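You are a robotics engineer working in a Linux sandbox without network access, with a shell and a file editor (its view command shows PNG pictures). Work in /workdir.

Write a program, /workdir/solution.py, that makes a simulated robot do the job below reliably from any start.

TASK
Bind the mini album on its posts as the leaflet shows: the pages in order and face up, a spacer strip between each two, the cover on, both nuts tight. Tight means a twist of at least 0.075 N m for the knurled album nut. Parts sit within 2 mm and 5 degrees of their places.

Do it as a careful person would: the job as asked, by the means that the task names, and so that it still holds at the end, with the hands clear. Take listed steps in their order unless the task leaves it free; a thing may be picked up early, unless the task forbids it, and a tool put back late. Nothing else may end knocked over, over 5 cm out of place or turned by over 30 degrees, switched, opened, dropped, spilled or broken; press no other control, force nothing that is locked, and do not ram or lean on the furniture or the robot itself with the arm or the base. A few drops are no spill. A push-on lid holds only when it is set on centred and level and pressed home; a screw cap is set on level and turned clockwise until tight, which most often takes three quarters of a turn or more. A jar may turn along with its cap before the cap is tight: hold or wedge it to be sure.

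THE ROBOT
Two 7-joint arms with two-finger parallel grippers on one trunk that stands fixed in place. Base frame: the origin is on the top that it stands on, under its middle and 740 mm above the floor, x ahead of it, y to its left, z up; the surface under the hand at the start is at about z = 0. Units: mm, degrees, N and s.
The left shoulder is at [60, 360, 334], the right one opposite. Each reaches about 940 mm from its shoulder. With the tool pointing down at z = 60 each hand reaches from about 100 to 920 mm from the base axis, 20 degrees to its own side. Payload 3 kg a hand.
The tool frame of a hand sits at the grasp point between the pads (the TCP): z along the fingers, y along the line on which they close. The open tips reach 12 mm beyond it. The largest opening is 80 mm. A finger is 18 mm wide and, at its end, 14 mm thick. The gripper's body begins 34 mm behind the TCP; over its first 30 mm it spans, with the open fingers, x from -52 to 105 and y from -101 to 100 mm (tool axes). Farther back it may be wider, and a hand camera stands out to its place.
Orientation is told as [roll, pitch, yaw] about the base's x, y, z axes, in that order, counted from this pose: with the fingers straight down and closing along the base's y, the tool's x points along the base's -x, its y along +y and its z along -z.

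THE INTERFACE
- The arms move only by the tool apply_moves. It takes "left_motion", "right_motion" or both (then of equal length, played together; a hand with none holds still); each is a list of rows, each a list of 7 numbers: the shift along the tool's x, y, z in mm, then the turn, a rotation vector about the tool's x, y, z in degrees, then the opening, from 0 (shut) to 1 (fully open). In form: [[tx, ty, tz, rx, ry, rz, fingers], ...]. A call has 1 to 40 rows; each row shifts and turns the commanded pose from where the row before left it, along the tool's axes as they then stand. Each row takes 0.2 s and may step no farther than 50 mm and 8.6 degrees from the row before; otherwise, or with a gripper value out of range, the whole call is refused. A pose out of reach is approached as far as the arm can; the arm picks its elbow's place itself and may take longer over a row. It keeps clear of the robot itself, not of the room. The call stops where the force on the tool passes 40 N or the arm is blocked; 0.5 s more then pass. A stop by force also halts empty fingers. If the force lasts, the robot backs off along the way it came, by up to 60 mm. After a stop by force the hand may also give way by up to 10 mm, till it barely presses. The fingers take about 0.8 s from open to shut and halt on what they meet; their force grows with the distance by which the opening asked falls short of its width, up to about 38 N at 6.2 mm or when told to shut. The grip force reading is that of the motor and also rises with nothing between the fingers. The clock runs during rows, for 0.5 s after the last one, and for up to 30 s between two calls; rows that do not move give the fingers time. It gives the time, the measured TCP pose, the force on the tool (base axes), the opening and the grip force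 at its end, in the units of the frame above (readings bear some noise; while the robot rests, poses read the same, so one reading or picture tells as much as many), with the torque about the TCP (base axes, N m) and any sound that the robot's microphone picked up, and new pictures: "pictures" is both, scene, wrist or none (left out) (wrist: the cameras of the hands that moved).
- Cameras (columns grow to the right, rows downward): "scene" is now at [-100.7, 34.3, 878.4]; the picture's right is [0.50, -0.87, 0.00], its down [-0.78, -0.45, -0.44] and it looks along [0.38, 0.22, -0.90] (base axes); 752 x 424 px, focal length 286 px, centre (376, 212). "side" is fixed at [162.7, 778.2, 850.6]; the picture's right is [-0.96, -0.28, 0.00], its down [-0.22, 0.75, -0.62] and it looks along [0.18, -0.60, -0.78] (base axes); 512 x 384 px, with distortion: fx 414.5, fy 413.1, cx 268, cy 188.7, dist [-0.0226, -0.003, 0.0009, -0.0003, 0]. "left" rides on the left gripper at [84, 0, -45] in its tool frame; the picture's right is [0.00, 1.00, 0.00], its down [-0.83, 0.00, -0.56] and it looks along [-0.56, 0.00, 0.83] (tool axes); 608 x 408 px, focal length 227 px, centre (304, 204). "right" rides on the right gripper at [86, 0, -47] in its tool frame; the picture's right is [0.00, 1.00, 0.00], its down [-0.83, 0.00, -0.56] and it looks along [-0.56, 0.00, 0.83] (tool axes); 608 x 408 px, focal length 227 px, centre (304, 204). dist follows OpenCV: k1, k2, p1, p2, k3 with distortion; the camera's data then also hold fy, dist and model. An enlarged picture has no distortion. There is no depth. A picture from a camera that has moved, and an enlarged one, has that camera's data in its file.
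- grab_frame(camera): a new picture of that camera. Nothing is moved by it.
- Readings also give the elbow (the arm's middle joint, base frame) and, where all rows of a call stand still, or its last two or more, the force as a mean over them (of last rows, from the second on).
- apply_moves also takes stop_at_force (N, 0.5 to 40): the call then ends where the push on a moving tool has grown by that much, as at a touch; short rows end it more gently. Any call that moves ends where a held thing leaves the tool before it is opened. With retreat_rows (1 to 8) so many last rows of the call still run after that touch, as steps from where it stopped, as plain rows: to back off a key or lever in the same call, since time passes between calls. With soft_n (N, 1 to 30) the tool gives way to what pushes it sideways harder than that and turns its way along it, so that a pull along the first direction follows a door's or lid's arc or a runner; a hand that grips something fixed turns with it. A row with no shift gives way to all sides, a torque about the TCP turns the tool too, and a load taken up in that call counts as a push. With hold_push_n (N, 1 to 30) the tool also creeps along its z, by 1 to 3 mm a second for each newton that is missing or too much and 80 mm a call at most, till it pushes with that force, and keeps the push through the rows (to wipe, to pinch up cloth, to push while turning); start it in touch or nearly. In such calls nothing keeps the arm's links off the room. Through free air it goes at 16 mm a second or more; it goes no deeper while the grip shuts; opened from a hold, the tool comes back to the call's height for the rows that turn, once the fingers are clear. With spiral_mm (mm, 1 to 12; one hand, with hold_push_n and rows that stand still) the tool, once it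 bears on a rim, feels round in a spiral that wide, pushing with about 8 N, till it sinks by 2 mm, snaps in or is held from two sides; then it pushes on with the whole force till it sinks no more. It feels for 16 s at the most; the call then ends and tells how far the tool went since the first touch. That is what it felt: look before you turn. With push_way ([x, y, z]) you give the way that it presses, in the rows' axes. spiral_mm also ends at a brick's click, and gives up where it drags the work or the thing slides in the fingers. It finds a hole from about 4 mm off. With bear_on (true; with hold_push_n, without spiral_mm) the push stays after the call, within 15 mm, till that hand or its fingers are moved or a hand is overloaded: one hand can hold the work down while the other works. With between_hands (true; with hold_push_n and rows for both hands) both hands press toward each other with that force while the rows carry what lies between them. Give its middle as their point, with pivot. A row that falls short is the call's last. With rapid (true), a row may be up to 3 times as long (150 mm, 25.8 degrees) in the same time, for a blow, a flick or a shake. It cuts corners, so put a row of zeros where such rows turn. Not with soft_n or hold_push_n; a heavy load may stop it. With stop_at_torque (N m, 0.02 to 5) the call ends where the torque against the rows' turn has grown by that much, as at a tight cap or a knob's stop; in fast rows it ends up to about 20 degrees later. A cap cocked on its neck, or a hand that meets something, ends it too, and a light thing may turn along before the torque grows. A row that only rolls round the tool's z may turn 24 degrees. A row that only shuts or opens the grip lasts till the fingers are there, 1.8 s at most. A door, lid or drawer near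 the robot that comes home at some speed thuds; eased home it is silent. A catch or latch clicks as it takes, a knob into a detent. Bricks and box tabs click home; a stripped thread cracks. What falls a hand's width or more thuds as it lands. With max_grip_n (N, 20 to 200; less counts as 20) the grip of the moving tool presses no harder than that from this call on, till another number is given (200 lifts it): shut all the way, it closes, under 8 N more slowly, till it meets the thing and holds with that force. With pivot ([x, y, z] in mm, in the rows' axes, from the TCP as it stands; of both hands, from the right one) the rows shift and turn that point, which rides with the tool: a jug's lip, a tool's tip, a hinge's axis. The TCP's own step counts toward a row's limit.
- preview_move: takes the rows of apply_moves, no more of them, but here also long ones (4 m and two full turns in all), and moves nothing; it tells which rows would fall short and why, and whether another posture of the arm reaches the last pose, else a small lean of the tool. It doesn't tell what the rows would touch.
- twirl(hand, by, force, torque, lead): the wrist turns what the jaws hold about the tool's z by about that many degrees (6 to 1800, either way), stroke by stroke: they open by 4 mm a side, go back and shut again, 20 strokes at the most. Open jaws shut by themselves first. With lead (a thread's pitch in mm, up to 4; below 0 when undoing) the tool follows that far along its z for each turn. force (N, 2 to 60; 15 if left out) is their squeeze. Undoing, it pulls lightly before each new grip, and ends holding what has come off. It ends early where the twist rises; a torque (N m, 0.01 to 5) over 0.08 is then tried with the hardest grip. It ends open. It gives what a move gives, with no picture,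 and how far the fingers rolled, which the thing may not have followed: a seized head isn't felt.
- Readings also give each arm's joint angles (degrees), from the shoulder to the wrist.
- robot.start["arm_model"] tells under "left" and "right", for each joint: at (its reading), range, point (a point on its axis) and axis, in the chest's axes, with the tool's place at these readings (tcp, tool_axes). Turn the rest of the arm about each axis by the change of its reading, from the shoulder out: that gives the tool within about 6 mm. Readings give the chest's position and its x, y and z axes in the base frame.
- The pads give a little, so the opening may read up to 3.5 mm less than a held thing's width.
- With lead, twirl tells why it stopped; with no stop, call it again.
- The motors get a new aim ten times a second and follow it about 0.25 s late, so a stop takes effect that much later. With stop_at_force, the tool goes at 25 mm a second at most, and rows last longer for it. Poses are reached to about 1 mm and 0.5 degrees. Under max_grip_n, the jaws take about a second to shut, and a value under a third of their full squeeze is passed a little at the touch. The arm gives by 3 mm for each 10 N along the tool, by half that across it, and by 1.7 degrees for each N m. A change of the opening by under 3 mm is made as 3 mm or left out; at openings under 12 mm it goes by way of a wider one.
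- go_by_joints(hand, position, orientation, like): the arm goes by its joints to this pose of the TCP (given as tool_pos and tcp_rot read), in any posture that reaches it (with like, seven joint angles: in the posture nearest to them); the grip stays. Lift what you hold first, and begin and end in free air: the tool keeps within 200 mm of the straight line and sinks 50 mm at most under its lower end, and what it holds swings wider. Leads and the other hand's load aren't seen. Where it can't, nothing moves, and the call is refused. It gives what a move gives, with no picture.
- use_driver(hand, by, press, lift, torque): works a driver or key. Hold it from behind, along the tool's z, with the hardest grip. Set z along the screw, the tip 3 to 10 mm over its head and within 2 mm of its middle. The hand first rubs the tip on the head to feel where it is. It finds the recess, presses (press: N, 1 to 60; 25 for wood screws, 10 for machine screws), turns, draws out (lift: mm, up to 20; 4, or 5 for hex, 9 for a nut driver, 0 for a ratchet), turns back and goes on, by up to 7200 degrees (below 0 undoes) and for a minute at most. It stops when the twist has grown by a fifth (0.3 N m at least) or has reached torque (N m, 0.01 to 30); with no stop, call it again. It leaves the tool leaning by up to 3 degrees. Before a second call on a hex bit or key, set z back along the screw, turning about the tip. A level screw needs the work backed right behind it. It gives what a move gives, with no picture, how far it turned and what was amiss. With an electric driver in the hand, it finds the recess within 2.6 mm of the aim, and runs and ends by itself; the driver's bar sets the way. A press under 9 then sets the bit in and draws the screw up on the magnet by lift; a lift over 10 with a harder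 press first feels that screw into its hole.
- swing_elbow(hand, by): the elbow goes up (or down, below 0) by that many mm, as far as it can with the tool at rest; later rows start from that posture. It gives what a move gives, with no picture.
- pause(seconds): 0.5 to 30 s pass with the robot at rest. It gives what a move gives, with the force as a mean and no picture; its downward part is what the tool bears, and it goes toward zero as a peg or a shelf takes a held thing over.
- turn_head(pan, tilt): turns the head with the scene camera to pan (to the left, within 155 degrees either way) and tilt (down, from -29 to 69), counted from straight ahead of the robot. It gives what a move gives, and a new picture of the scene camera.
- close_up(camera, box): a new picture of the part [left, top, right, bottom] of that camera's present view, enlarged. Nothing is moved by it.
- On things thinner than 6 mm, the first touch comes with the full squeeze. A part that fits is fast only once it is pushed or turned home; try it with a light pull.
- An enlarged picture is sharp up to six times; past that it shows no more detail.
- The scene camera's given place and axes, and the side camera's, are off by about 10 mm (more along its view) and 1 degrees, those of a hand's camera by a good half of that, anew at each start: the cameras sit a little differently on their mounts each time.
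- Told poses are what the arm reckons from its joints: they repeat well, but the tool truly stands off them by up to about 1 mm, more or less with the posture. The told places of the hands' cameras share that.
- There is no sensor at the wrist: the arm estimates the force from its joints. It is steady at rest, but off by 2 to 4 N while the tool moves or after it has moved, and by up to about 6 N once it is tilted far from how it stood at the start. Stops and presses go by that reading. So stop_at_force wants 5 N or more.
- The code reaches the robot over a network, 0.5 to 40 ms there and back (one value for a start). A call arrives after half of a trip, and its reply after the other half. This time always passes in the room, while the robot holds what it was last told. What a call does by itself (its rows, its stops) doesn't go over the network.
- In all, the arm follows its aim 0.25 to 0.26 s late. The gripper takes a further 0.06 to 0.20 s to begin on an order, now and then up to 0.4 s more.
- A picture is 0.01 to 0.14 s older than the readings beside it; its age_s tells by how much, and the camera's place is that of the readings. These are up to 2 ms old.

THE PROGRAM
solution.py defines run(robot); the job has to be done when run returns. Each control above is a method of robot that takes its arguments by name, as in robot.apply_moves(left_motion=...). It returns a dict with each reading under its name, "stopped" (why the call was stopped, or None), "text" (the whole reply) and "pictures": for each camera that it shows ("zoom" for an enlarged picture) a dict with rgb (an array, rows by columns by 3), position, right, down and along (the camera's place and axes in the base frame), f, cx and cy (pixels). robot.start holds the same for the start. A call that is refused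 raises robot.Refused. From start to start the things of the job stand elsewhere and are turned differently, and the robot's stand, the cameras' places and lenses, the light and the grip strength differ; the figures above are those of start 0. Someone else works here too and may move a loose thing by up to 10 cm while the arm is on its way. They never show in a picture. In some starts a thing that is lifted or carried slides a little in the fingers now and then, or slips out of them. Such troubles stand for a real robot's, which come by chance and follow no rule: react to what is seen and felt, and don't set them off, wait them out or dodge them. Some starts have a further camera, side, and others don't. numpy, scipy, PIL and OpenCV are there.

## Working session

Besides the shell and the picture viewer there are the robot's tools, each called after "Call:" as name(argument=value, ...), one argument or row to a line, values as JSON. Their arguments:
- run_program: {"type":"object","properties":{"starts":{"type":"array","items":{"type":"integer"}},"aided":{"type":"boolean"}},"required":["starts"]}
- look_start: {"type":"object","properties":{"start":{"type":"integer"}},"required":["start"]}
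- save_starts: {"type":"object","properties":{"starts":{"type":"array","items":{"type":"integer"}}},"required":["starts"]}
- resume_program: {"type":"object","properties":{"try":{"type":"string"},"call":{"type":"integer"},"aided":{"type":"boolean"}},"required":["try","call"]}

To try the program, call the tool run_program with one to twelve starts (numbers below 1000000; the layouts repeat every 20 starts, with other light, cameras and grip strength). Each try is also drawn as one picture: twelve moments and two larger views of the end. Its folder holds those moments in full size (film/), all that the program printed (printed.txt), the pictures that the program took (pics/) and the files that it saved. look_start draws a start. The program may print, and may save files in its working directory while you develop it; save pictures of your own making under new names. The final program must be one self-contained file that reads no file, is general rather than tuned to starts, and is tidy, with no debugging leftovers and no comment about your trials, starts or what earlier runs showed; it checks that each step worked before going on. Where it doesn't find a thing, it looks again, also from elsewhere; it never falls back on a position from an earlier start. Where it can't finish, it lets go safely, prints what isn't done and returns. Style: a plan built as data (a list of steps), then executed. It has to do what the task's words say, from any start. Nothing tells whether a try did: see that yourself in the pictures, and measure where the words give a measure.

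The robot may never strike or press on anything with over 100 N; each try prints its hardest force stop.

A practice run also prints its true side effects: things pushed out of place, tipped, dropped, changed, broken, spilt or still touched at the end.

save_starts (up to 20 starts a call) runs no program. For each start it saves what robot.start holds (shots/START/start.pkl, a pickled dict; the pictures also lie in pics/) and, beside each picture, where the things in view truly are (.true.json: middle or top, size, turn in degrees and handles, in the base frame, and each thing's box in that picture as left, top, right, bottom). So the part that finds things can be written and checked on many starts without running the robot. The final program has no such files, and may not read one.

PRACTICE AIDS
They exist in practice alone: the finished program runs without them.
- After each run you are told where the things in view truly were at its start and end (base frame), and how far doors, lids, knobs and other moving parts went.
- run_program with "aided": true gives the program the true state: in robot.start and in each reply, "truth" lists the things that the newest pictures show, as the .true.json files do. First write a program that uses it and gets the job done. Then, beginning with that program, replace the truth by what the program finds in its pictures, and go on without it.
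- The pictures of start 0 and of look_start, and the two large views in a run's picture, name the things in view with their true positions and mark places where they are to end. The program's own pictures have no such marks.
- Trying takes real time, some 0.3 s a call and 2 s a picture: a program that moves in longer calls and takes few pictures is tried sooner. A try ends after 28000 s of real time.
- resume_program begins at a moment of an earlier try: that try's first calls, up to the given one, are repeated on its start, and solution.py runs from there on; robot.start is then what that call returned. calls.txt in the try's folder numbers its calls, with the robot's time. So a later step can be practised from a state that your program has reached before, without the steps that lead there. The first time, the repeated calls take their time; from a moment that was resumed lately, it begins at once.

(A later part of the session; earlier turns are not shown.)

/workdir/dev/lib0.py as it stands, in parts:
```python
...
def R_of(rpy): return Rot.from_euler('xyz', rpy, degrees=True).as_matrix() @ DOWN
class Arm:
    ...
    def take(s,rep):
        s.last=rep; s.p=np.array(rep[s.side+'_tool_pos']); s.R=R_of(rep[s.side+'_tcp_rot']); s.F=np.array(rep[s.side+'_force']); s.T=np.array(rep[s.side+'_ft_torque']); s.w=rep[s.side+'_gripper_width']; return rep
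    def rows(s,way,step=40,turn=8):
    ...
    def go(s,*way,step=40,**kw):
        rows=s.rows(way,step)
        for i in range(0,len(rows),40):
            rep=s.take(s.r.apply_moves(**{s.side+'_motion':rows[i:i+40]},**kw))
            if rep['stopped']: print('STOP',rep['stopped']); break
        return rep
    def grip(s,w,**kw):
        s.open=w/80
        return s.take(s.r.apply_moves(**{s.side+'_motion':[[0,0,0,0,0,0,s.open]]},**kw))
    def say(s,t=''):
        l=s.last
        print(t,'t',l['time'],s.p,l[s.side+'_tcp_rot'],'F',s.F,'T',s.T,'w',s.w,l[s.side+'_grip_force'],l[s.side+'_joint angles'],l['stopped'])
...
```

```bash
cd /workdir; cat $(ls -d runs/* | tail -1)/log.txt | sed -e 's/ w 80.*//'
```

```text
parked t 4.3 [330.8 619.  339.9] [0.1, -0.1, 44.8] F [-0.4 -0.5  1.6] T [ 0.1  -0.14  0.19]
 t 7.7 [349.2  50.4 149.2] [-0.2, 0.1, 90.0] F [-1.6 -1.6 -1.4] T [ 0.18 -0.14  0.11]
rpy [0, 0, 90]
205        ok        ok        ok      1O3*      1O19      1O62      1B57      1O61     1O110
230        ok        ok        ok        ok      2B84      1B24      1B33      1O48      1O95
249        ok        ok        ok        ok        ok      1B12      1O13      1O35      1O82
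255        ok        ok        ok        ok        ok      2B84      1B13      1O35      1O70
290        ok        ok        ok        ok        ok        ok        ok        ok      1O23
340        ok        ok        ok        ok        ok        ok        ok        ok      1S13
425        ok        ok        ok        ok        ok        ok        ok      2S44      1S46
rpy [0, -25, 90]
205        ok        ok        ok        ok        ok      1B30      1B42      1B63      1B94
230        ok        ok        ok        ok        ok      1B14      1B25      1B42      1O72
249        ok        ok        ok        ok        ok        ok       1B5      1B20      1O59
255        ok        ok        ok        ok        ok        ok      2B85      1B12      1B24
290        ok        ok        ok        ok        ok        ok        ok        ok        ok
340        ok        ok        ok        ok        ok        ok        ok        ok        ok
425        ok        ok        ok        ok        ok        ok        ok        ok        ok
rpy [0, 0, 0]
205        ok        ok        ok      1O7*      1O15      1O27      1O38      1O63     1O106
230        ok        ok        ok        ok      2B69      2B80      1O19      1O51      1O92
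249        ok        ok        ok        ok        ok      2B80       1O9      1O38      1O80
rpy [0, 0, 45]
205        ok        ok       1B6      1B18      1O29      1B50      1B45      1O61     1O110
230        ok        ok        ok      2B85      1O21      1B24      1O22      1O48      1O95
249        ok        ok        ok        ok        ok        ok     1O13*     1O35*     1O82*
rpy [0, 0, 135]
205        ok        ok        ok        ok     1O11*      1O25      1O34      1O62     1O110
230        ok        ok        ok        ok        ok        ok     1O22*     1O48*      1O95
249        ok        ok        ok        ok        ok        ok     1O12*     1O35*     1O82*
rpy [0, 0, 179]
205        ok        ok        ok      1O4*     1O11*      1O27      1O29      1O63     1O106
230        ok        ok        ok        ok        ok        ok     1O19*     1O41*      1O93
249        ok        ok        ok        ok        ok        ok      1O9*     1O30*     1O80*
37.811241149902344
at t 10.3 [280.3 169.9 100.5] [0.1, 0.1, 89.8] F [ 0.4 -1.8 -0.9] T [0.17 0.04 0.06]
zero t 11.1 [280.5 169.2 100. ] [0.1, -0.1, 89.9] F [ 0.6 -1.4 -0.8] T [0.16 0.01 0.05]
zero t 11.8 [280.5 169.2 100.1] [0.1, -0.1, 89.9] F [ 0.6 -1.4 -0.9] T [0.15 0.01 0.05]
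zero t 12.5 [280.5 169.2 100.1] [0.1, -0.1, 89.9] F [ 0.6 -1.5 -0.8] T [0.16 0.01 0.05]
x+.3 t 13.2 [280.5 169.2 100.1] [0.1, -0.1, 89.9] F [ 0.6 -1.5 -0.9] T [0.16 0.02 0.05]
x+.3 t 13.9 [280.5 169.2 100.1] [0.1, -0.1, 89.9] F [ 0.6 -1.5 -0.9] T [0.16 0.01 0.04]
x+.3 t 14.6 [281.1 168.5 100.1] [0.1, -0.1, 89.9] F [-0.2 -1.  -0.1] T [0.17 0.04 0.09]
x+.3 t 15.3 [281.  168.5 100.1] [0.1, -0.1, 89.9] F [-0.3 -1.  -0.1] T [0.16 0.03 0.08]
x+.3 t 16.0 [281.  168.5 100.1] [0.1, -0.1, 89.9] F [-0.2 -1.   0. ] T [0.17 0.04 0.1 ]
x+.3 t 16.7 [280.2 167.8 100. ] [0.1, -0.1, 89.9] F [ 0.  -0.2 -0.7] T [ 0.17 -0.03  0.04]
x-.3 t 17.4 [280.2 167.7 100. ] [0.1, -0.1, 89.9] F [ 0.1 -0.2 -0.7] T [ 0.18 -0.02  0.04]
x-.3 t 18.1 [280.2 167.7 100. ] [0.1, -0.1, 89.9] F [ 0.1 -0.2 -0.7] T [ 0.17 -0.03  0.03]
x-.3 t 18.8 [280.8 168.4 100. ] [0.1, 0.0, 89.9] F [ 0.7 -1.1 -0.2] T [0.16 0.09 0.06]
x-.3 t 19.5 [280.5 168.5 100.2] [0.1, -0.1, 89.9] F [ 0.6 -0.9  0. ] T [0.12 0.07 0.06]
x-.3 t 20.2 [280.5 168.5 100.2] [0.1, -0.1, 89.9] F [ 0.6 -0.9  0. ] T [0.12 0.08 0.06]
x-.3 t 20.9 [280.6 169.7 100.2] [0.1, -0.1, 89.9] F [ 0.4 -1.6 -0.7] T [ 0.24 -0.06  0.05]
y+.3 t 21.6 [279.9 169.2 100. ] [0.1, -0.1, 89.9] F [ 1.1 -1.5 -1.1] T [ 0.19 -0.07  0.07]
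y+.3 t 22.3 [279.9 169.2 100.1] [0.1, -0.1, 89.9] F [ 1.1 -1.5 -1.2] T [ 0.18 -0.06  0.08]
y+.3 t 23.0 [279.9 169.2 100.1] [0.1, -0.1, 89.9] F [ 1.  -1.4 -1.2] T [ 0.18 -0.07  0.07]
y+.3 t 23.8 [279.9 169.2 100.1] [0.1, -0.1, 89.9] F [ 1.1 -1.5 -1.1] T [ 0.19 -0.07  0.06]
y+.3 t 24.4 [279.2 169.3 100.4] [0.1, -0.1, 89.9] F [0.4 0.1 0.2] T [0.09 0.02 0.01]
y+.3 t 25.2 [279.4 169.3 100.4] [0.1, -0.1, 89.9] F [0.5 0.2 0.8] T [0.12 0.08 0.  ]
y-.3 t 25.9 [279.4 169.3 100.4] [0.1, -0.1, 89.9] F [0.5 0.2 0.7] T [0.12 0.08 0.  ]
y-.3 t 26.6 [279.4 169.3 100.4] [0.1, -0.1, 89.9] F [0.5 0.3 0.8] T [0.11 0.08 0.  ]
y-.3 t 27.3 [279.4 169.3 100.4] [0.1, -0.1, 89.9] F [0.5 0.1 0.7] T [0.13 0.08 0.  ]
y-.3 t 28.0 [280.  169.7 100.5] [0.1, -0.1, 89.9] F [ 0.5 -0.4  0. ] T [ 0.15 -0.01  0.04]
y-.3 t 28.7 [280.1 169.7 100.5] [0.1, -0.1, 89.9] F [ 0.5 -0.4  0.1] T [ 0.16 -0.02  0.04]
y-.3 t 29.4 [280.1 169.7 100.5] [0.1, -0.1, 89.9] F [ 0.4 -0.4  0.1] T [ 0.16 -0.02  0.04]
rz+.3 t 30.1 [280.1 169.7 100.5] [0.1, -0.1, 89.9] F [ 0.5 -0.4  0. ] T [ 0.16 -0.01  0.03]
rz+.3 t 30.8 [280.6 168.9 100.5] [0.1, -0.1, 89.4] F [-0.5 -0.9  0.1] T [ 0.19 -0.09  0.05]
rz+.3 t 31.5 [280.6 168.9 100.5] [0.1, -0.1, 89.4] F [-0.5 -1.   0.1] T [ 0.2  -0.09  0.05]
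rz+.3 t 32.2 [280.6 168.9 100.4] [0.1, -0.1, 88.9] F [-0.8 -2.2  1.1] T [ 0.25 -0.1   0.03]
rz-.3 t 32.9 [280.6 168.9 100.5] [0.1, -0.1, 88.9] F [-0.8 -2.2  1.1] T [ 0.26 -0.11  0.02]
rz-.3 t 33.6 [280.7 168.9 100.4] [0.1, -0.1, 89.4] F [-0.8 -2.7  1. ] T [ 0.3  -0.1   0.16]
rz-.3 t 34.3 [280.6 168.9 100.3] [0.1, -0.1, 89.9] F [-0.7 -1.9  0. ] T [ 0.22 -0.08  0.13]
rz-.3 t 35.0 [280.6 168.9 100.3] [0.1, -0.1, 89.9] F [-0.7 -1.9  0. ] T [ 0.23 -0.08  0.14]
z+2 t 35.7 [280.6 169.   98.7] [0.1, -0.1, 89.9] F [-0.2 -0.8  0.7] T [0.17 0.07 0.1 ]
z+2 t 36.4 [280.5 169.   96.1] [0.1, -0.1, 89.9] F [-0.9 -0.1  1.2] T [ 0.09 -0.08  0.1 ]
z+2 t 37.1 [280.5 169.   94.3] [0.1, -0.1, 89.9] F [ 0.  -1.4  1.3] T [ 0.19 -0.03  0.03]
z+2 t 37.9 [280.6 169.   92.2] [0.1, -0.1, 89.9] F [-0.4  0.   1.1] T [-0.04  0.04  0.07]
z+2 t 38.6 [280.5 168.8  90.2] [0.1, -0.1, 89.9] F [-0.6  0.   1.2] T [ 0.02 -0.07  0.1 ]
z-2 t 39.3 [280.6 168.8  92.5] [0.1, -0.1, 89.9] F [-1.4  0.  -1.4] T [ 0.16 -0.06  0.13]
z-2 t 40.0 [280.4 169.2  94.5] [0.1, -0.1, 89.9] F [-0.1  0.8 -2.3] T [0.08 0.01 0.1 ]
z-2 t 40.7 [280.4 169.1  96.2] [0.1, -0.1, 89.9] F [ 0.3  0.2 -1.8] T [ 0.08 -0.03  0.08]
z-2 t 41.4 [280.5 169.   98.4] [0.1, -0.1, 89.9] F [-0.4  0.6 -1.6] T [ 0.01 -0.11  0.11]
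z-2 t 42.1 [280.5 168.9 100.3] [0.1, -0.1, 89.9] F [-0.5 -1.2 -0.7] T [ 0.22 -0.03  0.05]
go t 42.8 [279.7 170.3 100.1] [0.1, -0.1, 89.9] F [-0.6 -1.6 -0.1] T [ 0.29 -0.16 -0.01]
go t 43.5 [280.6 171.1 100.3] [-0.1, 0.4, 90.4] F [-0.6 -1.6  0. ] T [ 0.14 -0.08  0.02]
go t 44.2 [280.1 169.2  99.9] [0.2, -0.2, 89.7] F [-0.6 -0.7  0.1] T [0.15 0.04 0.06]
go t 44.9 [279.3 170.   99.7] [-0.1, 0.3, 90.3] F [-0.3  0.1 -2. ] T [-0.05 -0.03  0.04]
go t 45.6 [280.5 170.   99.8] [-0.2, -0.4, 89.7] F [-1.5  0.2  0. ] T [ 0.06 -0.22 -0.02]
```

```bash
cd /workdir; cat >> dev/lib0.py <<'E'
import sys,re,time
def pv(A,way,step=1000,turn=200):
    t=A.r.preview_move(**{A.side+'_motion':A.rows(way,step=step,turn=turn)})['text']
    if 'every row' in t: return 'ok'
    m=re.search(r'\(row (\d+): ([^;]*); short by ([\d.]+)',t)
    why=m.group(2); why='B' if 'body' in why else 'O' if 'other' in why else 'S' if 'stretch' in why else 'J' if 'joint' in why else why
    return f"{m.group(1)}{why}{float(m.group(3)):.0f}"+('*' if 'another' in t else '')
E
cat dev/lib0.py > solution.py; cat >> solution.py <<'E'
def run(robot):
    sys.stdout=open('log.txt','w',buffering=1)
    L=Arm(robot,'left'); A=Arm(robot,'right')
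    L.go(([450,192,340],R_of([0,0,0])),([430,450,340],R_of([0,0,45])),([330,620,300],R_of([0,0,90]))); L.say('parked')
    ys=(210,260,310,360,410,460,510)
    print(ys)
    for rpy in ([0,0,90],[0,15,90],[0,30,90],[0,-10,-90],[0,30,-90],[0,0,0],[0,15,0],[0,30,0]):
        print('rpy',rpy)
        for x in (205,255,290,340) if rpy[2] else (285,310,335):
            out=[]
            for y in ys:
                R=R_of(rpy); mid=([380,560,200],R_of([0,0,rpy[2]/2+30]))
                r=[]
                for via in ([([x,640,90],R)],[([420,y,90],R)],[([420,300,120],R),([330,100,90],R),([x,70,90],R)]):
                    r.append(pv(L,[mid]+via+[([x,y,60],R),([x,y,20],R)]))
                out.append('/'.join('ok' if a=='ok' else a[1:] for a in r))
            print(x,*['%15s'%a for a in out])
E
```

```text
(no output)
```

Call:
run_program(
  starts=[0],
  aided=true,
)

```text
start 0: the program ran to its end; ended at 7 s after 610 calls; force stops 0; side effects: none; picture: runs/005_start0/film.png
truly, at the start (base frame, mm): blue album page middle [340.0, -20.0, 18.0], turned -90.0 degrees; spacer strip middle [335.0, 465.0, 16.0], turned 0.0 degrees; pink album page middle [255.0, 360.0, 18.0], turned -90.0 degrees; spacer strip middle [335.0, -125.0, 16.0], turned 0.0 degrees; green album page middle [425.0, 360.0, 18.0], turned -90.0 degrees; spacer strip middle [335.0, 515.0, 16.0], turned 0.0 degrees; yellow album page middle [255.0, -20.0, 18.0], turned -90.0 degrees; spacer strip middle [335.0, -175.0, 16.0], turned 0.0 degrees; purple album page middle [340.0, 360.0, 16.0], turned -90.0 degrees; rose-print album cover middle [425.0, -20.0, 16.0], turned -90.0 degrees; knurled album nut middle [380.0, 210.0, 12.0], turned -90.0 degrees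; knurled album nut middle [380.0, 130.0, 12.0], turned -90.0 degrees; mini album leaflet middle [613.0, 295.0, 133.0], turned -89.0 degrees; grey craft board middle [350.0, 170.0, 7.0], turned -90.0 degrees; keepsake lid middle [590.0, -450.0, 19.0], turned -90.0 degrees; album back with posts middle [280.0, 170.0, 30.0], turned -90.0 degrees
truly, at the end (base frame, mm): blue album page middle [340.0, -20.0, 18.0], turned -90.0 degrees; spacer strip middle [335.0, 465.0, 16.0], turned 0.0 degrees; pink album page middle [255.0, 360.0, 18.0], turned -90.0 degrees; spacer strip middle [335.0, -125.0, 16.0], turned 0.0 degrees; green album page middle [425.0, 360.0, 18.0], turned -90.0 degrees; spacer strip middle [335.0, 515.0, 16.0], turned 0.0 degrees; yellow album page middle [255.0, -20.0, 18.0], turned -90.0 degrees; spacer strip middle [335.0, -175.0, 16.0], turned 0.0 degrees; purple album page middle [340.0, 360.0, 16.0], turned -90.0 degrees; rose-print album cover middle [425.0, -20.0, 16.0], turned -90.0 degrees; knurled album nut middle [380.0, 210.0, 12.0], turned -90.0 degrees; knurled album nut middle [380.0, 130.0, 12.0], turned -90.0 degrees; keepsake lid middle [590.0, -450.0, 19.0], turned -90.0 degrees; napkin middle [549.0, 785.0, 25.0], its own corners [[579.0, 877.0, 2.0], [527.0, 819.0, 10.0], [568.0, 668.0, 0.0], [619.0, 694.0, 48.0]], 18% lying open; keepsake box middle [345.0, -450.0, 24.0], turned -90.0 degrees
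```

```bash
cd /workdir; cat $(ls -d runs/* | tail -1)/log.txt | tr -s ' '
```

```text
parked t 3.9 [330. 619.8 299.5] [0.0, 0.3, 90.2] F [-0.3 -2. 1.4] T [ 0.32 -0.04 0.14] w 80.0 0.1 [-46.2, -28.5, 2.2, 152.1, 1.5, 56.5, 45.1] None
(210, 260, 310, 360, 410, 460, 510)
rpy [0, 0, 90]
205 J355*/J44*/J48* J305/J82/J104 J255/J97/J155 J204/J103/J206 J153/J97/J255 J101/J79/J306 J45*/J44*/J356*
255 J306*/ok/ok J255*/J25*/J44* J203/J44/J103 J152/J49/J153 J99*/J43*/J205* J42*/J23*/J256* ok/ok/J307*
290 J240*/ok/ok J188*/ok/ok J133*/ok/J6* J75*/J9*/J76* ok/ok/J134* ok/ok/J188* ok/ok/J241*
340 ok/ok/ok ok/ok/ok ok/ok/ok ok/ok/ok ok/ok/ok ok/ok/ok ok/ok/ok
rpy [0, 15, 90]
205 J307*/ok/ok J258/J87/J78 J203/J106/B118 J153/J97/J190 J102/J83/J241 J53*/J52*/B275* ok/ok/B326*
255 J259*/ok/ok J209*/ok/ok J154/J51/B29 J102/J43/B79 J52*/J29*/B128* ok/ok/B179* ok/ok/B228*
290 J189*/ok/ok J136*/ok/ok J80*/ok/ok J18*/J20*/J94* ok/ok/J157* ok/ok/J208* ok/ok/J268*
340 ok/ok/ok ok/ok/ok ok/ok/ok ok/ok/ok ok/ok/ok ok/ok/ok ok/ok/ok
rpy [0, 30, 90]
205 J247/B27/J57 J193/J85/J114 J143/J96/J166 J92/J77/J216 J42/J43/J265 ok/ok/J315* ok/ok/J365*
255 J193*/ok/ok J144*/ok/J59* J92/J41/B44 J43/J22/B94 ok/ok/B145* ok/ok/B194* ok/ok/B245*
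290 ok/ok/ok ok/ok/ok ok/ok/ok ok/ok/ok ok/ok/J147* ok/ok/J208* ok/ok/J258*
340 ok/ok/ok ok/ok/ok ok/ok/ok ok/ok/ok ok/ok/ok ok/ok/ok ok/ok/ok
rpy [0, -10, -90]
205 J323*/ok/ok J273/J96/J77 J223/J102/B122 J173/J102/B176 J123/J88/J262 J69*/J63*/J314* J17*/J18*/J368*
255 J275*/ok/ok J224*/ok/ok J175/J46/J97 J123/J49/J158 J67*/J37*/J227* J12*/J9*/J280* ok/ok/J334*
290 J208*/ok/ok J155*/ok/ok J101*/J11*/ok J41*/J6*/J90* ok/ok/J151* ok/ok/J207* ok/ok/J261*
340 ok/ok/ok ok/ok/ok ok/ok/ok ok/ok/ok ok/ok/ok ok/ok/ok ok/ok/ok
rpy [0, 30, -90]
205 J355*/ok/ok J305*/ok/ok J256/J44/J44 J208/J77/J94 J160/J97/J145 J100/J85/J196 J52*/B28*/J251*
255 B233*/ok/ok B183*/ok/ok B134*/ok/ok B87/J38/J44 B39/J42/J94 ok/ok/J146* ok/ok/J197*
290 J61*/ok/ok ok/ok/ok ok/ok/ok ok/ok/ok ok/ok/B44* ok/ok/B90* ok/ok/B133*
340 ok/ok/ok ok/ok/ok ok/ok/ok ok/ok/ok ok/ok/ok ok/ok/ok ok/ok/ok
rpy [0, 0, 0]
285 J252*/ok/ok J201*/ok/ok J148*/J8*/J32* J93*/J15*/J93* J31*/J8*/J145* ok/ok/J202* ok/ok/J255*
310 ok/ok/ok ok/ok/ok ok/ok/ok ok/ok/ok ok/ok/ok ok/ok/ok ok/ok/ok
335 ok/ok/ok ok/ok/ok ok/ok/ok ok/ok/ok ok/ok/ok ok/ok/ok ok/ok/ok
rpy [0, 15, 0]
285 ok/ok/ok ok/ok/ok ok/ok/ok ok/ok/ok ok/ok/ok ok/ok/ok ok/ok/ok
310 ok/ok/ok ok/ok/ok ok/ok/ok ok/ok/ok ok/ok/ok ok/ok/ok ok/ok/ok
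335 ok/ok/ok ok/ok/ok ok/ok/ok ok/ok/ok ok/ok/ok ok/ok/ok ok/ok/ok
rpy [0, 30, 0]
285 ok/ok/ok ok/ok/ok ok/ok/ok ok/ok/ok ok/ok/ok ok/ok/ok ok/ok/ok
310 ok/ok/ok ok/ok/ok ok/ok/ok ok/ok/ok ok/ok/ok ok/ok/ok ok/ok/ok
335 ok/ok/ok ok/ok/ok ok/ok/ok ok/ok/ok ok/ok/ok ok/ok/ok ok/ok/ok
```

```bash
cd /workdir; cat > dev/lib1.py <<'E'
SHOTS=[]
def shot(A,name,box=None):
    rep=A.r.close_up(camera=A.side,box=box) if box else A.r.grab_frame(camera=A.side)
    p=dict(list(rep['pictures'].values())[0]); p.update(name=name,side=A.side,tp=A.p.copy(),tR=A.R.copy(),w=A.w,truth=rep.get('truth'))
    SHOTS.append(p); pickle.dump(SHOTS,open('S.pkl','wb')); return p
def boxat(A,X,zoom):
    c=A.p+A.R@[85,0,-46]; d=A.R.T@(np.array(X)-c)
    al=d@[-.5635,0,.826]; u=304+227.2*d[1]/al; v=204+227.2*(d@[-.826,0,-.5635])/al
    w,h=304/zoom,204/zoom; u=np.clip(u,w,608-w); v=np.clip(v,h,408-h)
    return [float(u-w),float(v-h),float(u+w),float(v+h)]
def servo(A,p,R,n=5,tol=.3):
    for i in range(n):
        e=np.array(p)-A.p; rv=Rot.from_matrix(A.R.T@R).as_rotvec()
        if np.linalg.norm(e)<tol and np.degrees(np.linalg.norm(rv))<.3: break
        A.go((A.p+.7*e,A.R@Rot.from_rotvec(.6*rv).as_matrix()))
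def dz(A,d,step=5,**kw):
    n=int(np.ceil(abs(d)/step)); v=A.R.T@[0,0,d/n]
    return A.take(A.r.apply_moves(**{A.side+'_motion':[[*map(float,v),0,0,0,A.open]]*n},**kw))
E
cat dev/lib0.py dev/lib1.py > solution.py; cat >> solution.py <<'E'
def run(robot):
    sys.stdout=open('log.txt','w',buffering=1)
    L=Arm(robot,'left'); A=Arm(robot,'right')
    L.go(([450,192,340],R_of([0,0,0])),([430,450,340],R_of([0,0,20])),([330,620,300],R_of([0,0,45]))); L.say('parked')
    R9=R_of([0,0,90]); R0=R_of([0,0,0])
    A.go(([400,-200,260],R0),([300,170,75],R0)); A.say()
    shot(A,'b0'); shot(A,'b0p',boxat(A,[299,130,40],4)); shot(A,'b0n',boxat(A,[380,130,12],6))
    A.go(([290,130,75],R9)); A.say()
    shot(A,'b9'); shot(A,'b9p',boxat(A,[299,130,45],5)); shot(A,'b9q',boxat(A,[299,210,35],4))
    A.go(([380,80,75],R9),([380,80,30],R9)); A.say()
    shot(A,'n9'); shot(A,'n9z',boxat(A,[380,130,12],6)); shot(A,'f80',boxat(A,A.p+A.R@[0,42,0],4))
    for w in (50,20,0):
        A.grip(w); A.say('grip'); shot(A,f'f{w}',boxat(A,A.p,3))
    A.grip(50); A.go(([380,80,22],R9))
    for i in range(14):
        dz(A,-.6); A.say('down')
    dz(A,10); A.say()
    print(dz(A,-12,step=1,stop_at_force=5)['text']); A.say()
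    dz(A,60,step=30)
    A.grip(80)
    A.go(([340,-20,100],R9)); shot(A,'blue9'); shot(A,'blue9z',boxat(A,[340,-30,17],2))
    A.go(([340,-20,100],R0)); shot(A,'blue0'); shot(A,'blue0z',boxat(A,[340,-20,17],2.7))
    A.go(([340,-20,100],R_of([0,0,-60]))); shot(A,'bluem');shot(A,'bluemz',boxat(A,[340,-10,17],2))
    A.go(([370,-20,100],R_of([0,30,0]))); shot(A,'bluet');shot(A,'bluetz',boxat(A,[340,-20,17],2.5))
    A.go(([335,-125,90],R0)); shot(A,'sp');shot(A,'spz',boxat(A,[320,-125,17],2))
E
```

```text
(no output)
```

Call:
run_program(
  starts=[0],
  aided=true,
)

```text
start 0: the program ran to its end; ended at 44 s after 54 calls; force stops 0; side effects: none; picture: runs/006_start0/film.png
truly, at the start (base frame, mm): blue album page middle [340.0, -20.0, 18.0], turned -90.0 degrees; spacer strip middle [335.0, 465.0, 16.0], turned 0.0 degrees; pink album page middle [255.0, 360.0, 18.0], turned -90.0 degrees; spacer strip middle [335.0, -125.0, 16.0], turned 0.0 degrees; green album page middle [425.0, 360.0, 18.0], turned -90.0 degrees; spacer strip middle [335.0, 515.0, 16.0], turned 0.0 degrees; yellow album page middle [255.0, -20.0, 18.0], turned -90.0 degrees; spacer strip middle [335.0, -175.0, 16.0], turned 0.0 degrees; purple album page middle [340.0, 360.0, 16.0], turned -90.0 degrees; rose-print album cover middle [425.0, -20.0, 16.0], turned -90.0 degrees; knurled album nut middle [380.0, 210.0, 12.0], turned -90.0 degrees; knurled album nut middle [380.0, 130.0, 12.0], turned -90.0 degrees; mini album leaflet middle [613.0, 295.0, 133.0], turned -89.0 degrees; grey craft board middle [350.0, 170.0, 7.0], turned -90.0 degrees; keepsake lid middle [590.0, -450.0, 19.0], turned -90.0 degrees; album back with posts middle [280.0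, 170.0, 30.0], turned -90.0 degrees
truly, at the end (base frame, mm): blue album page middle [340.0, -20.0, 18.0], turned -90.0 degrees; spacer strip middle [335.0, 465.0, 16.0], turned 0.0 degrees; pink album page middle [255.0, 360.0, 18.0], turned -90.0 degrees; spacer strip middle [335.0, -125.0, 16.0], turned 0.0 degrees; green album page middle [425.0, 360.0, 18.0], turned -90.0 degrees; spacer strip middle [335.0, 515.0, 16.0], turned 0.0 degrees; yellow album page middle [255.0, -20.0, 18.0], turned -90.0 degrees; spacer strip middle [335.0, -175.0, 16.0], turned 0.0 degrees; purple album page middle [340.0, 360.0, 16.0], turned -90.0 degrees; rose-print album cover middle [425.0, -20.0, 16.0], turned -90.0 degrees; knurled album nut middle [380.0, 210.0, 12.0], turned -90.0 degrees; knurled album nut middle [380.0, 130.0, 12.0], turned -90.0 degrees; grey craft board middle [350.0, 170.0, 7.0], turned -90.0 degrees; album back with posts middle [280.0, 170.0, 30.0], turned -90.0 degrees; keepsake box middle [345.0, -450.0, 24.0], turned -90.0 degrees; napkin middle [549.0, 785.0, 25.0], its own corners [[579.0, 877.0, 2.0], [527.0, 819.0, 10.0], [568.0, 668.0, 0.0], [619.0, 694.0, 48.0]], 18% lying open
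```

```bash
cd /workdir; D=$(ls -d runs/* | tail -1); cat $D/log.txt | tr -s ' ' | grep -v '^left\|chest\|head' | sed -e 's/\[[^]]*\] None$//'; cat > dev/mont.py <<'E'
import sys,pickle,cv2,numpy as np
S=pickle.load(open(sys.argv[1]+'/S.pkl','rb'))
names=sys.argv[3:]; cols=int(sys.argv[2])
ims=[]
for i,p in enumerate(S):
    if not names or p['name'] in names or str(i) in names:
        im=cv2.resize(p['rgb'][::-1,::-1,::-1].copy(),(608,408)); cv2.putText(im,f"{i} {p['name']}",(5,400),0,.6,(0,255,255),1); ims.append(im)
while len(ims)%cols: ims.append(ims[0]*0)
cv2.imwrite('/workdir/dev/a.png',np.vstack([np.hstack(ims[i:i+cols]) for i in range(0,len(ims),cols)]))
E
python3 dev/mont.py $D 3 b0p b9 b9p b9q n9z f80 f50 f20 f0
```

```text
parked t 3.9 [330.1 620.2 300.1] [0.1, 0.2, 45.0] F [-0.8 -1.6 1.2] T [ 0.22 -0.12 0.16] w 80.0 0.1 
 t 8.6 [300.5 169.8 74.7] [-0.1, -0.1, 0.0] F [-0.7 -1.4 -0.9] T [ 0.2 -0.02 0.11] w 80.0 0.1 
 t 12.3 [289.4 129.8 74.7] [0.4, -0.1, 89.8] F [-1.1 -1.7 0.5] T [ 0.22 -0.08 0.1 ] w 80.0 0.2 
 t 13.8 [379.9 79.8 30.4] [-0.2, 0.0, 90.4] F [-0.9 -1.1 0.9] T [ 0.25 -0.06 0.1 ] w 80.0 0.0 
grip t 15.0 [380. 79.6 30.3] [-0.2, 0.0, 90.3] F [-0.9 -1.1 0.5] T [ 0.28 -0.07 0.08] w 50.0 0.0 
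grip t 16.1 [380. 79.6 30.3] [-0.2, 0.0, 90.3] F [-1. -1.2 0.5] T [ 0.28 -0.08 0.09] w 20.0 0.0 
grip t 17.1 [380. 79.6 30.2] [-0.2, 0.0, 90.3] F [-0.9 -1.1 0.6] T [ 0.28 -0.07 0.08] w 0.0 29.2 
down t 19.6 [379.9 80.6 22.2] [-0.2, 0.0, 89.8] F [-0.8 -1.3 1.3] T [ 0.13 -0.04 0.12] w 49.6 0.2 
down t 20.3 [380. 80.6 21.1] [-0.2, 0.0, 89.8] F [-1. -0.9 0.4] T [ 0.18 -0.02 0.07] w 49.6 0.0 
down t 21.0 [380. 80.6 21.2] [-0.2, 0.0, 89.8] F [-1. -0.9 0.3] T [ 0.2 -0.03 0.06] w 49.6 0.0 
down t 21.7 [379.9 80.6 19.9] [-0.2, 0.0, 89.8] F [-0.8 -1.3 0.4] T [ 0.23 -0.04 0.03] w 49.6 0.0 
down t 22.4 [379.7 80.6 19.2] [-0.2, 0.0, 89.8] F [-1.1 -1. 0.2] T [ 0.23 -0.27 0.03] w 49.6 0.0 
down t 23.1 [379.7 80.6 19.2] [-0.2, 0.0, 89.8] F [-1. -1. 0.3] T [ 0.24 -0.27 0.03] w 49.6 0.1 
down t 23.8 [379.8 80.4 18.2] [-0.2, 0.0, 89.8] F [-1.4 0.4 0.3] T [ 0.15 -0.23 0.08] w 49.6 0.1 
down t 24.6 [379.7 80.5 18.2] [-0.2, 0.0, 89.8] F [-1.5 0.4 0.7] T [ 0.16 -0.22 0.08] w 49.6 0.0 
down t 25.2 [379.8 80.5 18.1] [-0.1, 0.1, 89.9] F [-1.8 0. 2.9] T [ 0.11 -0.14 0.08] w 49.6 0.2 
down t 26.0 [379.8 80.5 18.1] [-0.1, 0.1, 89.9] F [-2.5 -1.1 5.8] T [ 0.1 -0.12 0.08] w 49.6 0.7 
down t 26.7 [379.8 80.5 18.1] [-0.1, 0.1, 89.9] F [-2.6 -1.2 5.9] T [ 0.11 -0.14 0.11] w 49.6 0.4 
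down t 27.4 [379.8 80.5 18.1] [-0.1, 0.1, 89.9] F [-3.1 -2.1 8.4] T [ 0.09 -0.11 0.1 ] w 49.6 0.3 
down t 28.1 [379.8 80.5 18.1] [-0.1, 0.1, 89.9] F [-3.1 -2.1 8.4] T [ 0.08 -0.12 0.11] w 49.6 0.2 
down t 28.8 [379.8 80.5 18.1] [-0.1, 0.1, 89.9] F [-3.7 -2.9 10.9] T [ 0.06 -0.13 0.09] w 49.6 0.6 
 t 29.7 [380.3 80.5 23.8] [-0.2, 0.0, 89.8] F [-1.3 -0.2 -2.2] T [ 0.08 -0.07 0.02] w 49.6 0.1 
time: 31.8
right_tool_pos: [380.2, 80.6, 18.4]
right_tcp_rot: [-0.2, 0.0, 89.8]
right_force: [0.0, -1.6, 0.4]
right_ft_torque: [0.2, 0.09, 0.07]
right_gripper_width: 49.6
right_grip_force: 0.1
right_joint angles: [17.9, 40.0, 32.3, 122.9, -44.9, 29.3, -5.1]
right_elbow: [290.1, -238.9, 531.0]
right joints allow a turn about the tool's z of: [190.0, -220.0]
stopped in row 8 (right hand): the force on the tool changed by as much as was asked; the commanded pose now lies on the row's line, as far along as the tool got
 t 31.8 [380.2 80.6 18.4] [-0.2, 0.0, 89.8] F [ 0. -1.6 0.4] T [0.2 0.09 0.07] w 49.6 0.1 [17.9, 40.0, 32.3, 122.9, -44.9, 29.3, -5.1] stopped in row 8 (right hand): the force on the tool changed by as much as was asked; the commanded pose now lies on the row's line, as far along as the tool got
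```

View /workdir/dev/a.png

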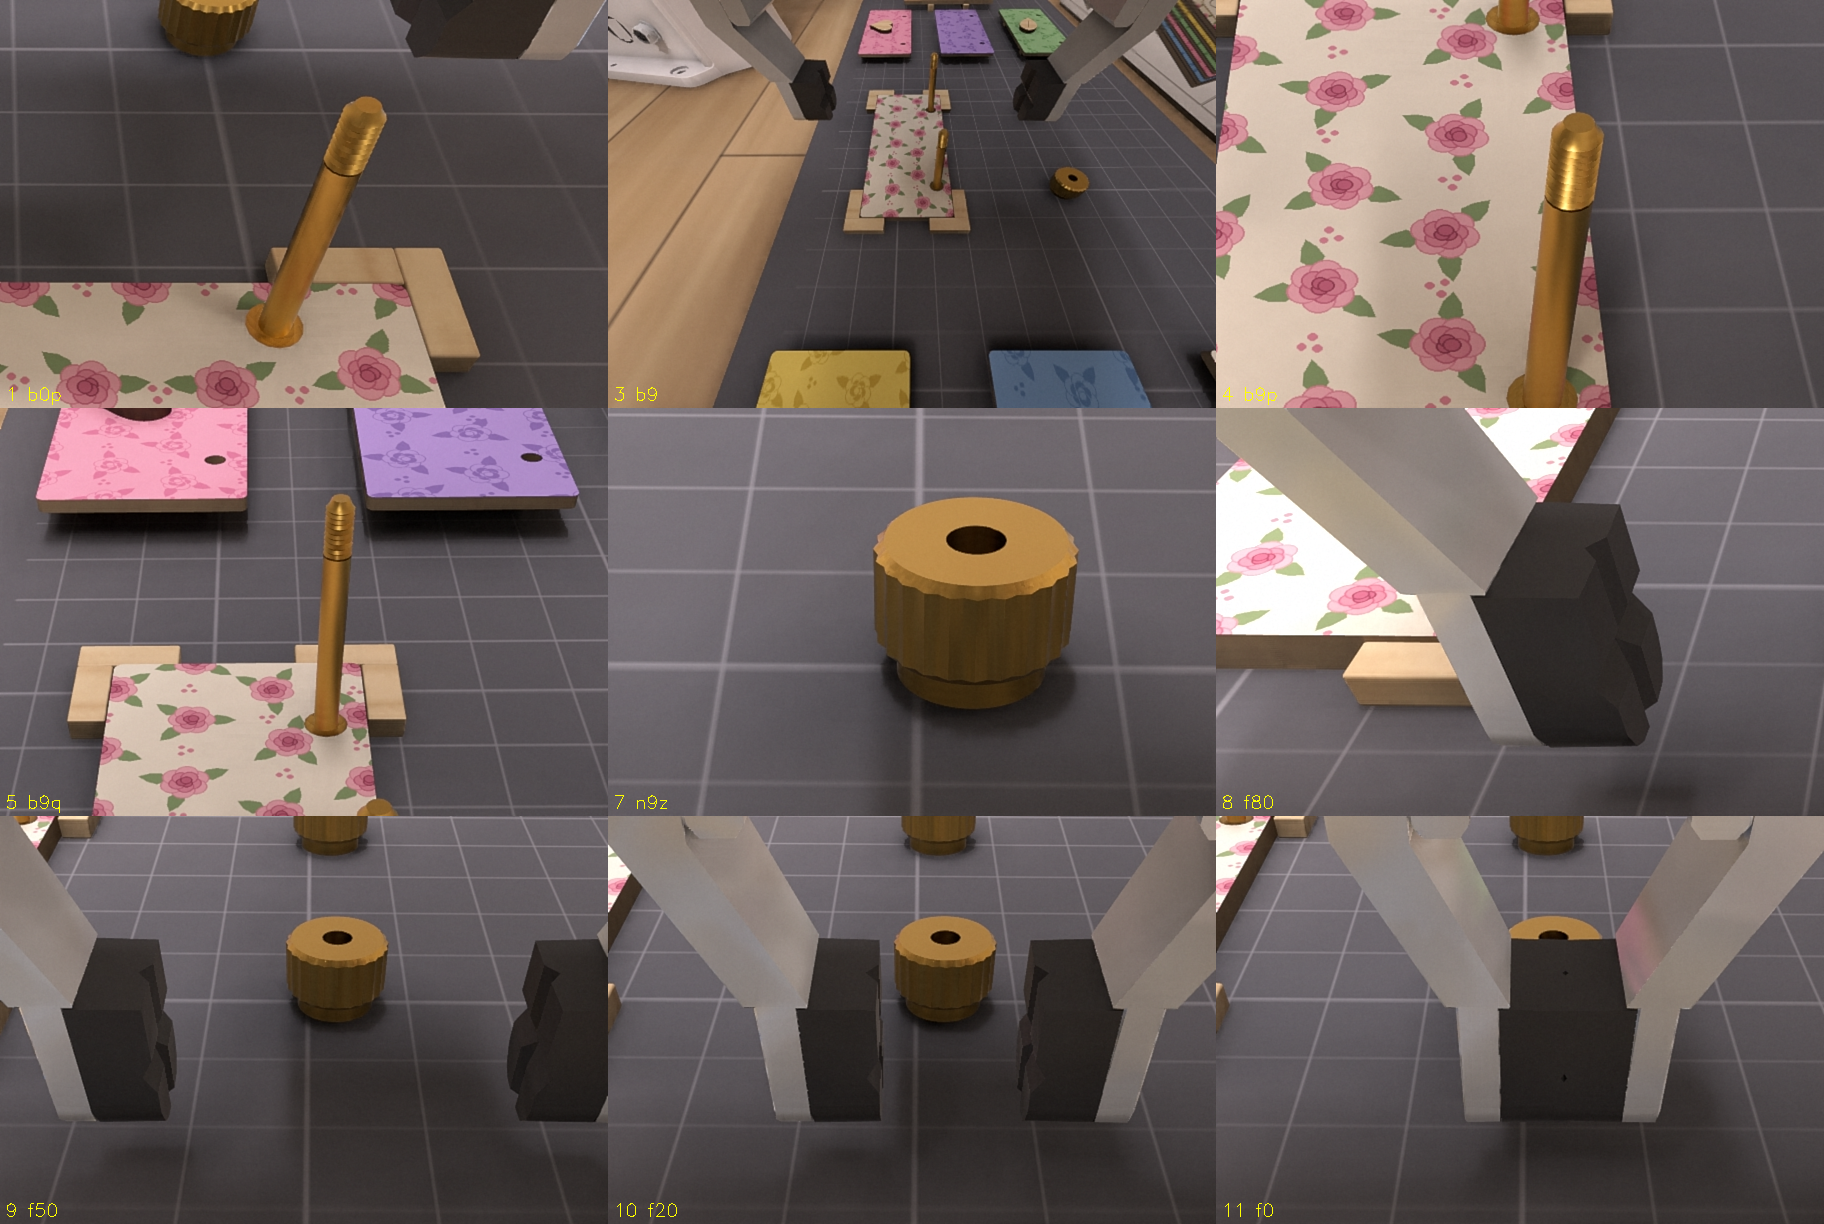

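```bash
cd /workdir; cat > dev/fit0.py <<'E'
import pickle,numpy as np,cv2,sys
from scipy.spatial.transform import Rotation as Rot
from scipy.optimize import least_squares
from scipy.ndimage import gaussian_filter1d
np.set_printoptions(precision=2,suppress=True,linewidth=150)
S={p['name']:p for p in pickle.load(open('runs/006_start0/S.pkl','rb'))}
def cam(p,m):
    R=np.stack([p['right'],p['down'],p['along']],1)
    return p['position']+R@m[:3], R@Rot.from_rotvec(np.radians(m[3:6])).as_matrix()
def proj(p,m,X):
    C,R=cam(p,m); d=(X-C)@R
    return d[:,:2]/d[:,2:]*p['f']*(1+m[6]/100)+[p['cx']-m[7],p['cy']-m[7]]
def search(p,uv,n,reach):
    img=p['rgb'].astype(np.float32)
    s=np.arange(-reach-2,reach+2.01,.5); t=n[:,::-1]*[1,-1]
    prof=0
    for k in (-1.5,0,1.5):
        q=(uv[:,None]+s[None,:,None]*n[:,None]+k*t[:,None]).astype(np.float32)
        prof=prof+cv2.remap(img,q[...,0],q[...,1],cv2.INTER_CUBIC,borderMode=cv2.BORDER_REPLICATE)/3
    g=np.linalg.norm(gaussian_filter1d(prof,1.5,axis=1,order=1),axis=2)
    i=np.argmax((g*np.exp(-.5*(s/reach)**2))[:,4:-4],1)+4; r=np.arange(len(i))
    a,b,c=g[r,i-1],g[r,i],g[r,i+1]
    off=s[i]+.5*np.clip(.5*(a-c)/np.minimum(a-2*b+c,-1e-6),-1,1)
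    ok=(b>3)&(uv[:,0]>5)&(uv[:,0]<603)&(uv[:,1]>5)&(uv[:,1]<403)
    return uv+off[:,None]*n,ok
def line(a,b,n):
    a,b=np.array(a,float),np.array(b,float); return np.linspace(a,b,n),np.tile((b-a)/np.linalg.norm(b-a),(n,1))
def circ(c,r,n,sg=1):
    t=np.linspace(0,2*np.pi,n,endpoint=False); return np.array(c)+r*np.c_[np.cos(t),np.sin(t),0*t],sg*np.c_[-np.sin(t),np.cos(t),0*t]
def cat(L): return np.vstack([l[0] for l in L]),np.vstack([l[1] for l in L])
def plate(w,l,hx,hy,hr):
    return cat([line([w,-l+3,0],[w,l-3,0],40),line([w-3,l,0],[-w+3,l,0],20),line([-w,l-3,0],[-w,-l+3,0],40),line([-w+3,-l,0],[w-3,-l,0],20),circ([hx,hy,0],hr,20,-1),circ([hx,-hy,0],hr,20,-1)])
def place(XT,q):
    R=Rot.from_rotvec(np.radians(q[3:6])).as_matrix(); return XT[0]@R.T+q[:3],XT[1]@R.T
def fit(views,model,x0,sig,reaches,draw=None):
    x=x0.copy()
    for reach in reaches:
        obs=[]
        for p in views:
            X,T=model(x,p); uv=proj(p,x,X); t=proj(p,x,X+.05*T)-uv; t/=np.linalg.norm(t,axis=1)[:,None]; n=t[:,::-1]*[-1,1]
            sc=p['f']/np.median(np.linalg.norm(X-p['position'],axis=1))
            m,ok=search(p,uv,n,max(1.5,reach*sc)); obs.append((m,n,ok,max(.3,reach*sc/6)))
        def res(x,raw=False):
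            r=[(((proj(p,x,model(x,p)[0])-m)*n).sum(1)+x[8])[ok]/(1 if raw else s) for p,(m,n,ok,s) in zip(views,obs)]
            return r if raw else np.concatenate([np.sign(a)*np.sqrt(np.log1p(a*a)) for a in r]+[(x-x0)/sig])
        x=least_squares(res,x,x_scale=sig,max_nfev=30).x
    print('res',[round(float(np.median(abs(r))),2) for r in res(x,True)])
    if draw:
        ims=[]
        for p,(m,n,ok,s) in zip(views,obs):
            im=p['rgb'][...,::-1].copy()
            for u in proj(p,x,model(x,p)[0]): cv2.circle(im,tuple(np.round(u*16).astype(int)),12,(0,255,0),-1,cv2.LINE_AA,4)
            ims.append(im[::-1,::-1])
        if len(ims)%2: ims.append(ims[0]*0)
        cv2.imwrite(draw,np.vstack([np.hstack(ims[i:i+2]) for i in range(0,len(ims),2)]))
    return x
if __name__=='__main__':
    V=[S[k] for k in S if k.startswith('blue')]
    x0=np.r_[np.zeros(7),.5,0, 340,-20,17,0,0,0, 27,62.5,19,40,3]
    sig=np.r_[5,5,5,.6,.6,.6,1e-3,1e-3,1e-3, 3,3,1,.1,.1,1, 1e-3,1e-3,.1,.1,.01]
    mod=lambda x,p:place(plate(*x[15:20]),x[9:15])
    x=fit(V,mod,x0,sig,[9,6,3,1.5]); print(x)
    sig=np.r_[5,5,5,.6,.6,.6,1,1,1, 3,3,3,.3,.3,1, 1,1e-3,1,1,1]
    x=fit(V,mod,x,sig,[1.5,1,.6,.5]); print(x)
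    sig[6]=1e-4;x[6]=0
    x=fit(V,mod,x,sig,[.6,.5]); print(x)
    m=x[:9]
    x0=np.r_[m,335,-125,18,0,0,90,8.5,62.5,0,40,3]; sig=np.r_[np.full(9,1e-4),3,3,3,.1,.1,1,1,1e-3,1,1,1]
    print('spacer',fit([S['sp'],S['spz']],mod,x0,sig,[1.5,1,.6])[9:])
    def posts(x,p):
        C,_=cam(p,x); L=[]
        for c in (x[9:11],x[11:13]):
            d=c-C[:2]; d/=np.linalg.norm(d); e=np.array([-d[1],d[0]])
            for s in(-1,1):
                L.append(line([*(c+s*x[13]*e),16],[*(c+s*x[13]*e),40],20)); L.append(line([*(c+s*x[18]*e),44],[*(c+s*x[18]*e),50],10))
            L.append(circ([*c,x[14]],x[15],20)); L.append(circ([*c,x[16]],x[17],20))
        return cat(L)
    x0=np.r_[m,298.5,130,298.5,210,2.5,53,1.4,10.2,4,2.5]; x0[8]=0; sig=np.r_[np.full(9,1e-4),np.ones(10)]
    print('posts',fit([S[k] for k in ('b0','b0p','b9p','b9q')],posts,x0,sig,[1.5,1,.6,.4,.3],'dev/a.png')[9:])
E
python3 dev/fit0.py
```

```text
res [0.14, 0.21, 0.29, 0.56, 0.25, 0.14, 0.19, 0.31]
[  4.59  -2.01  -3.07   0.47   0.33  -1.27  -0.     0.5    0.   340.67 -20.46  17.7   -0.28  -0.11   1.12  27.    62.5   18.57  39.92   2.96]
res [0.15, 0.21, 0.25, 0.26, 0.14, 0.15, 0.12, 0.16]
[  4.45  -2.11  -1.37   0.5    0.35  -1.31  -1.29   0.77   0.2  340.67 -20.46  17.75  -0.34  -0.2    1.17  26.97  62.5   18.49  40.01   2.88]
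res [0.15, 0.21, 0.29, 0.24, 0.14, 0.12, 0.12, 0.18]
[  4.63  -2.39  -3.03   0.39   0.27  -1.31  -0.     0.79   0.17 340.68 -20.47  17.63  -0.31  -0.2    1.16  26.94  62.5   18.46  39.95   2.86]
res [0.16, 0.08]
spacer [ 335.56 -125.38   18.88   -0.02   -0.     91.09    8.52   62.5    -0.01   40.01    2.82]
res [0.69, 0.5, 0.55, 0.44]
posts [298.92 130.09 297.47 209.34   2.46  52.66   1.57  11.17   4.33   2.52]
```

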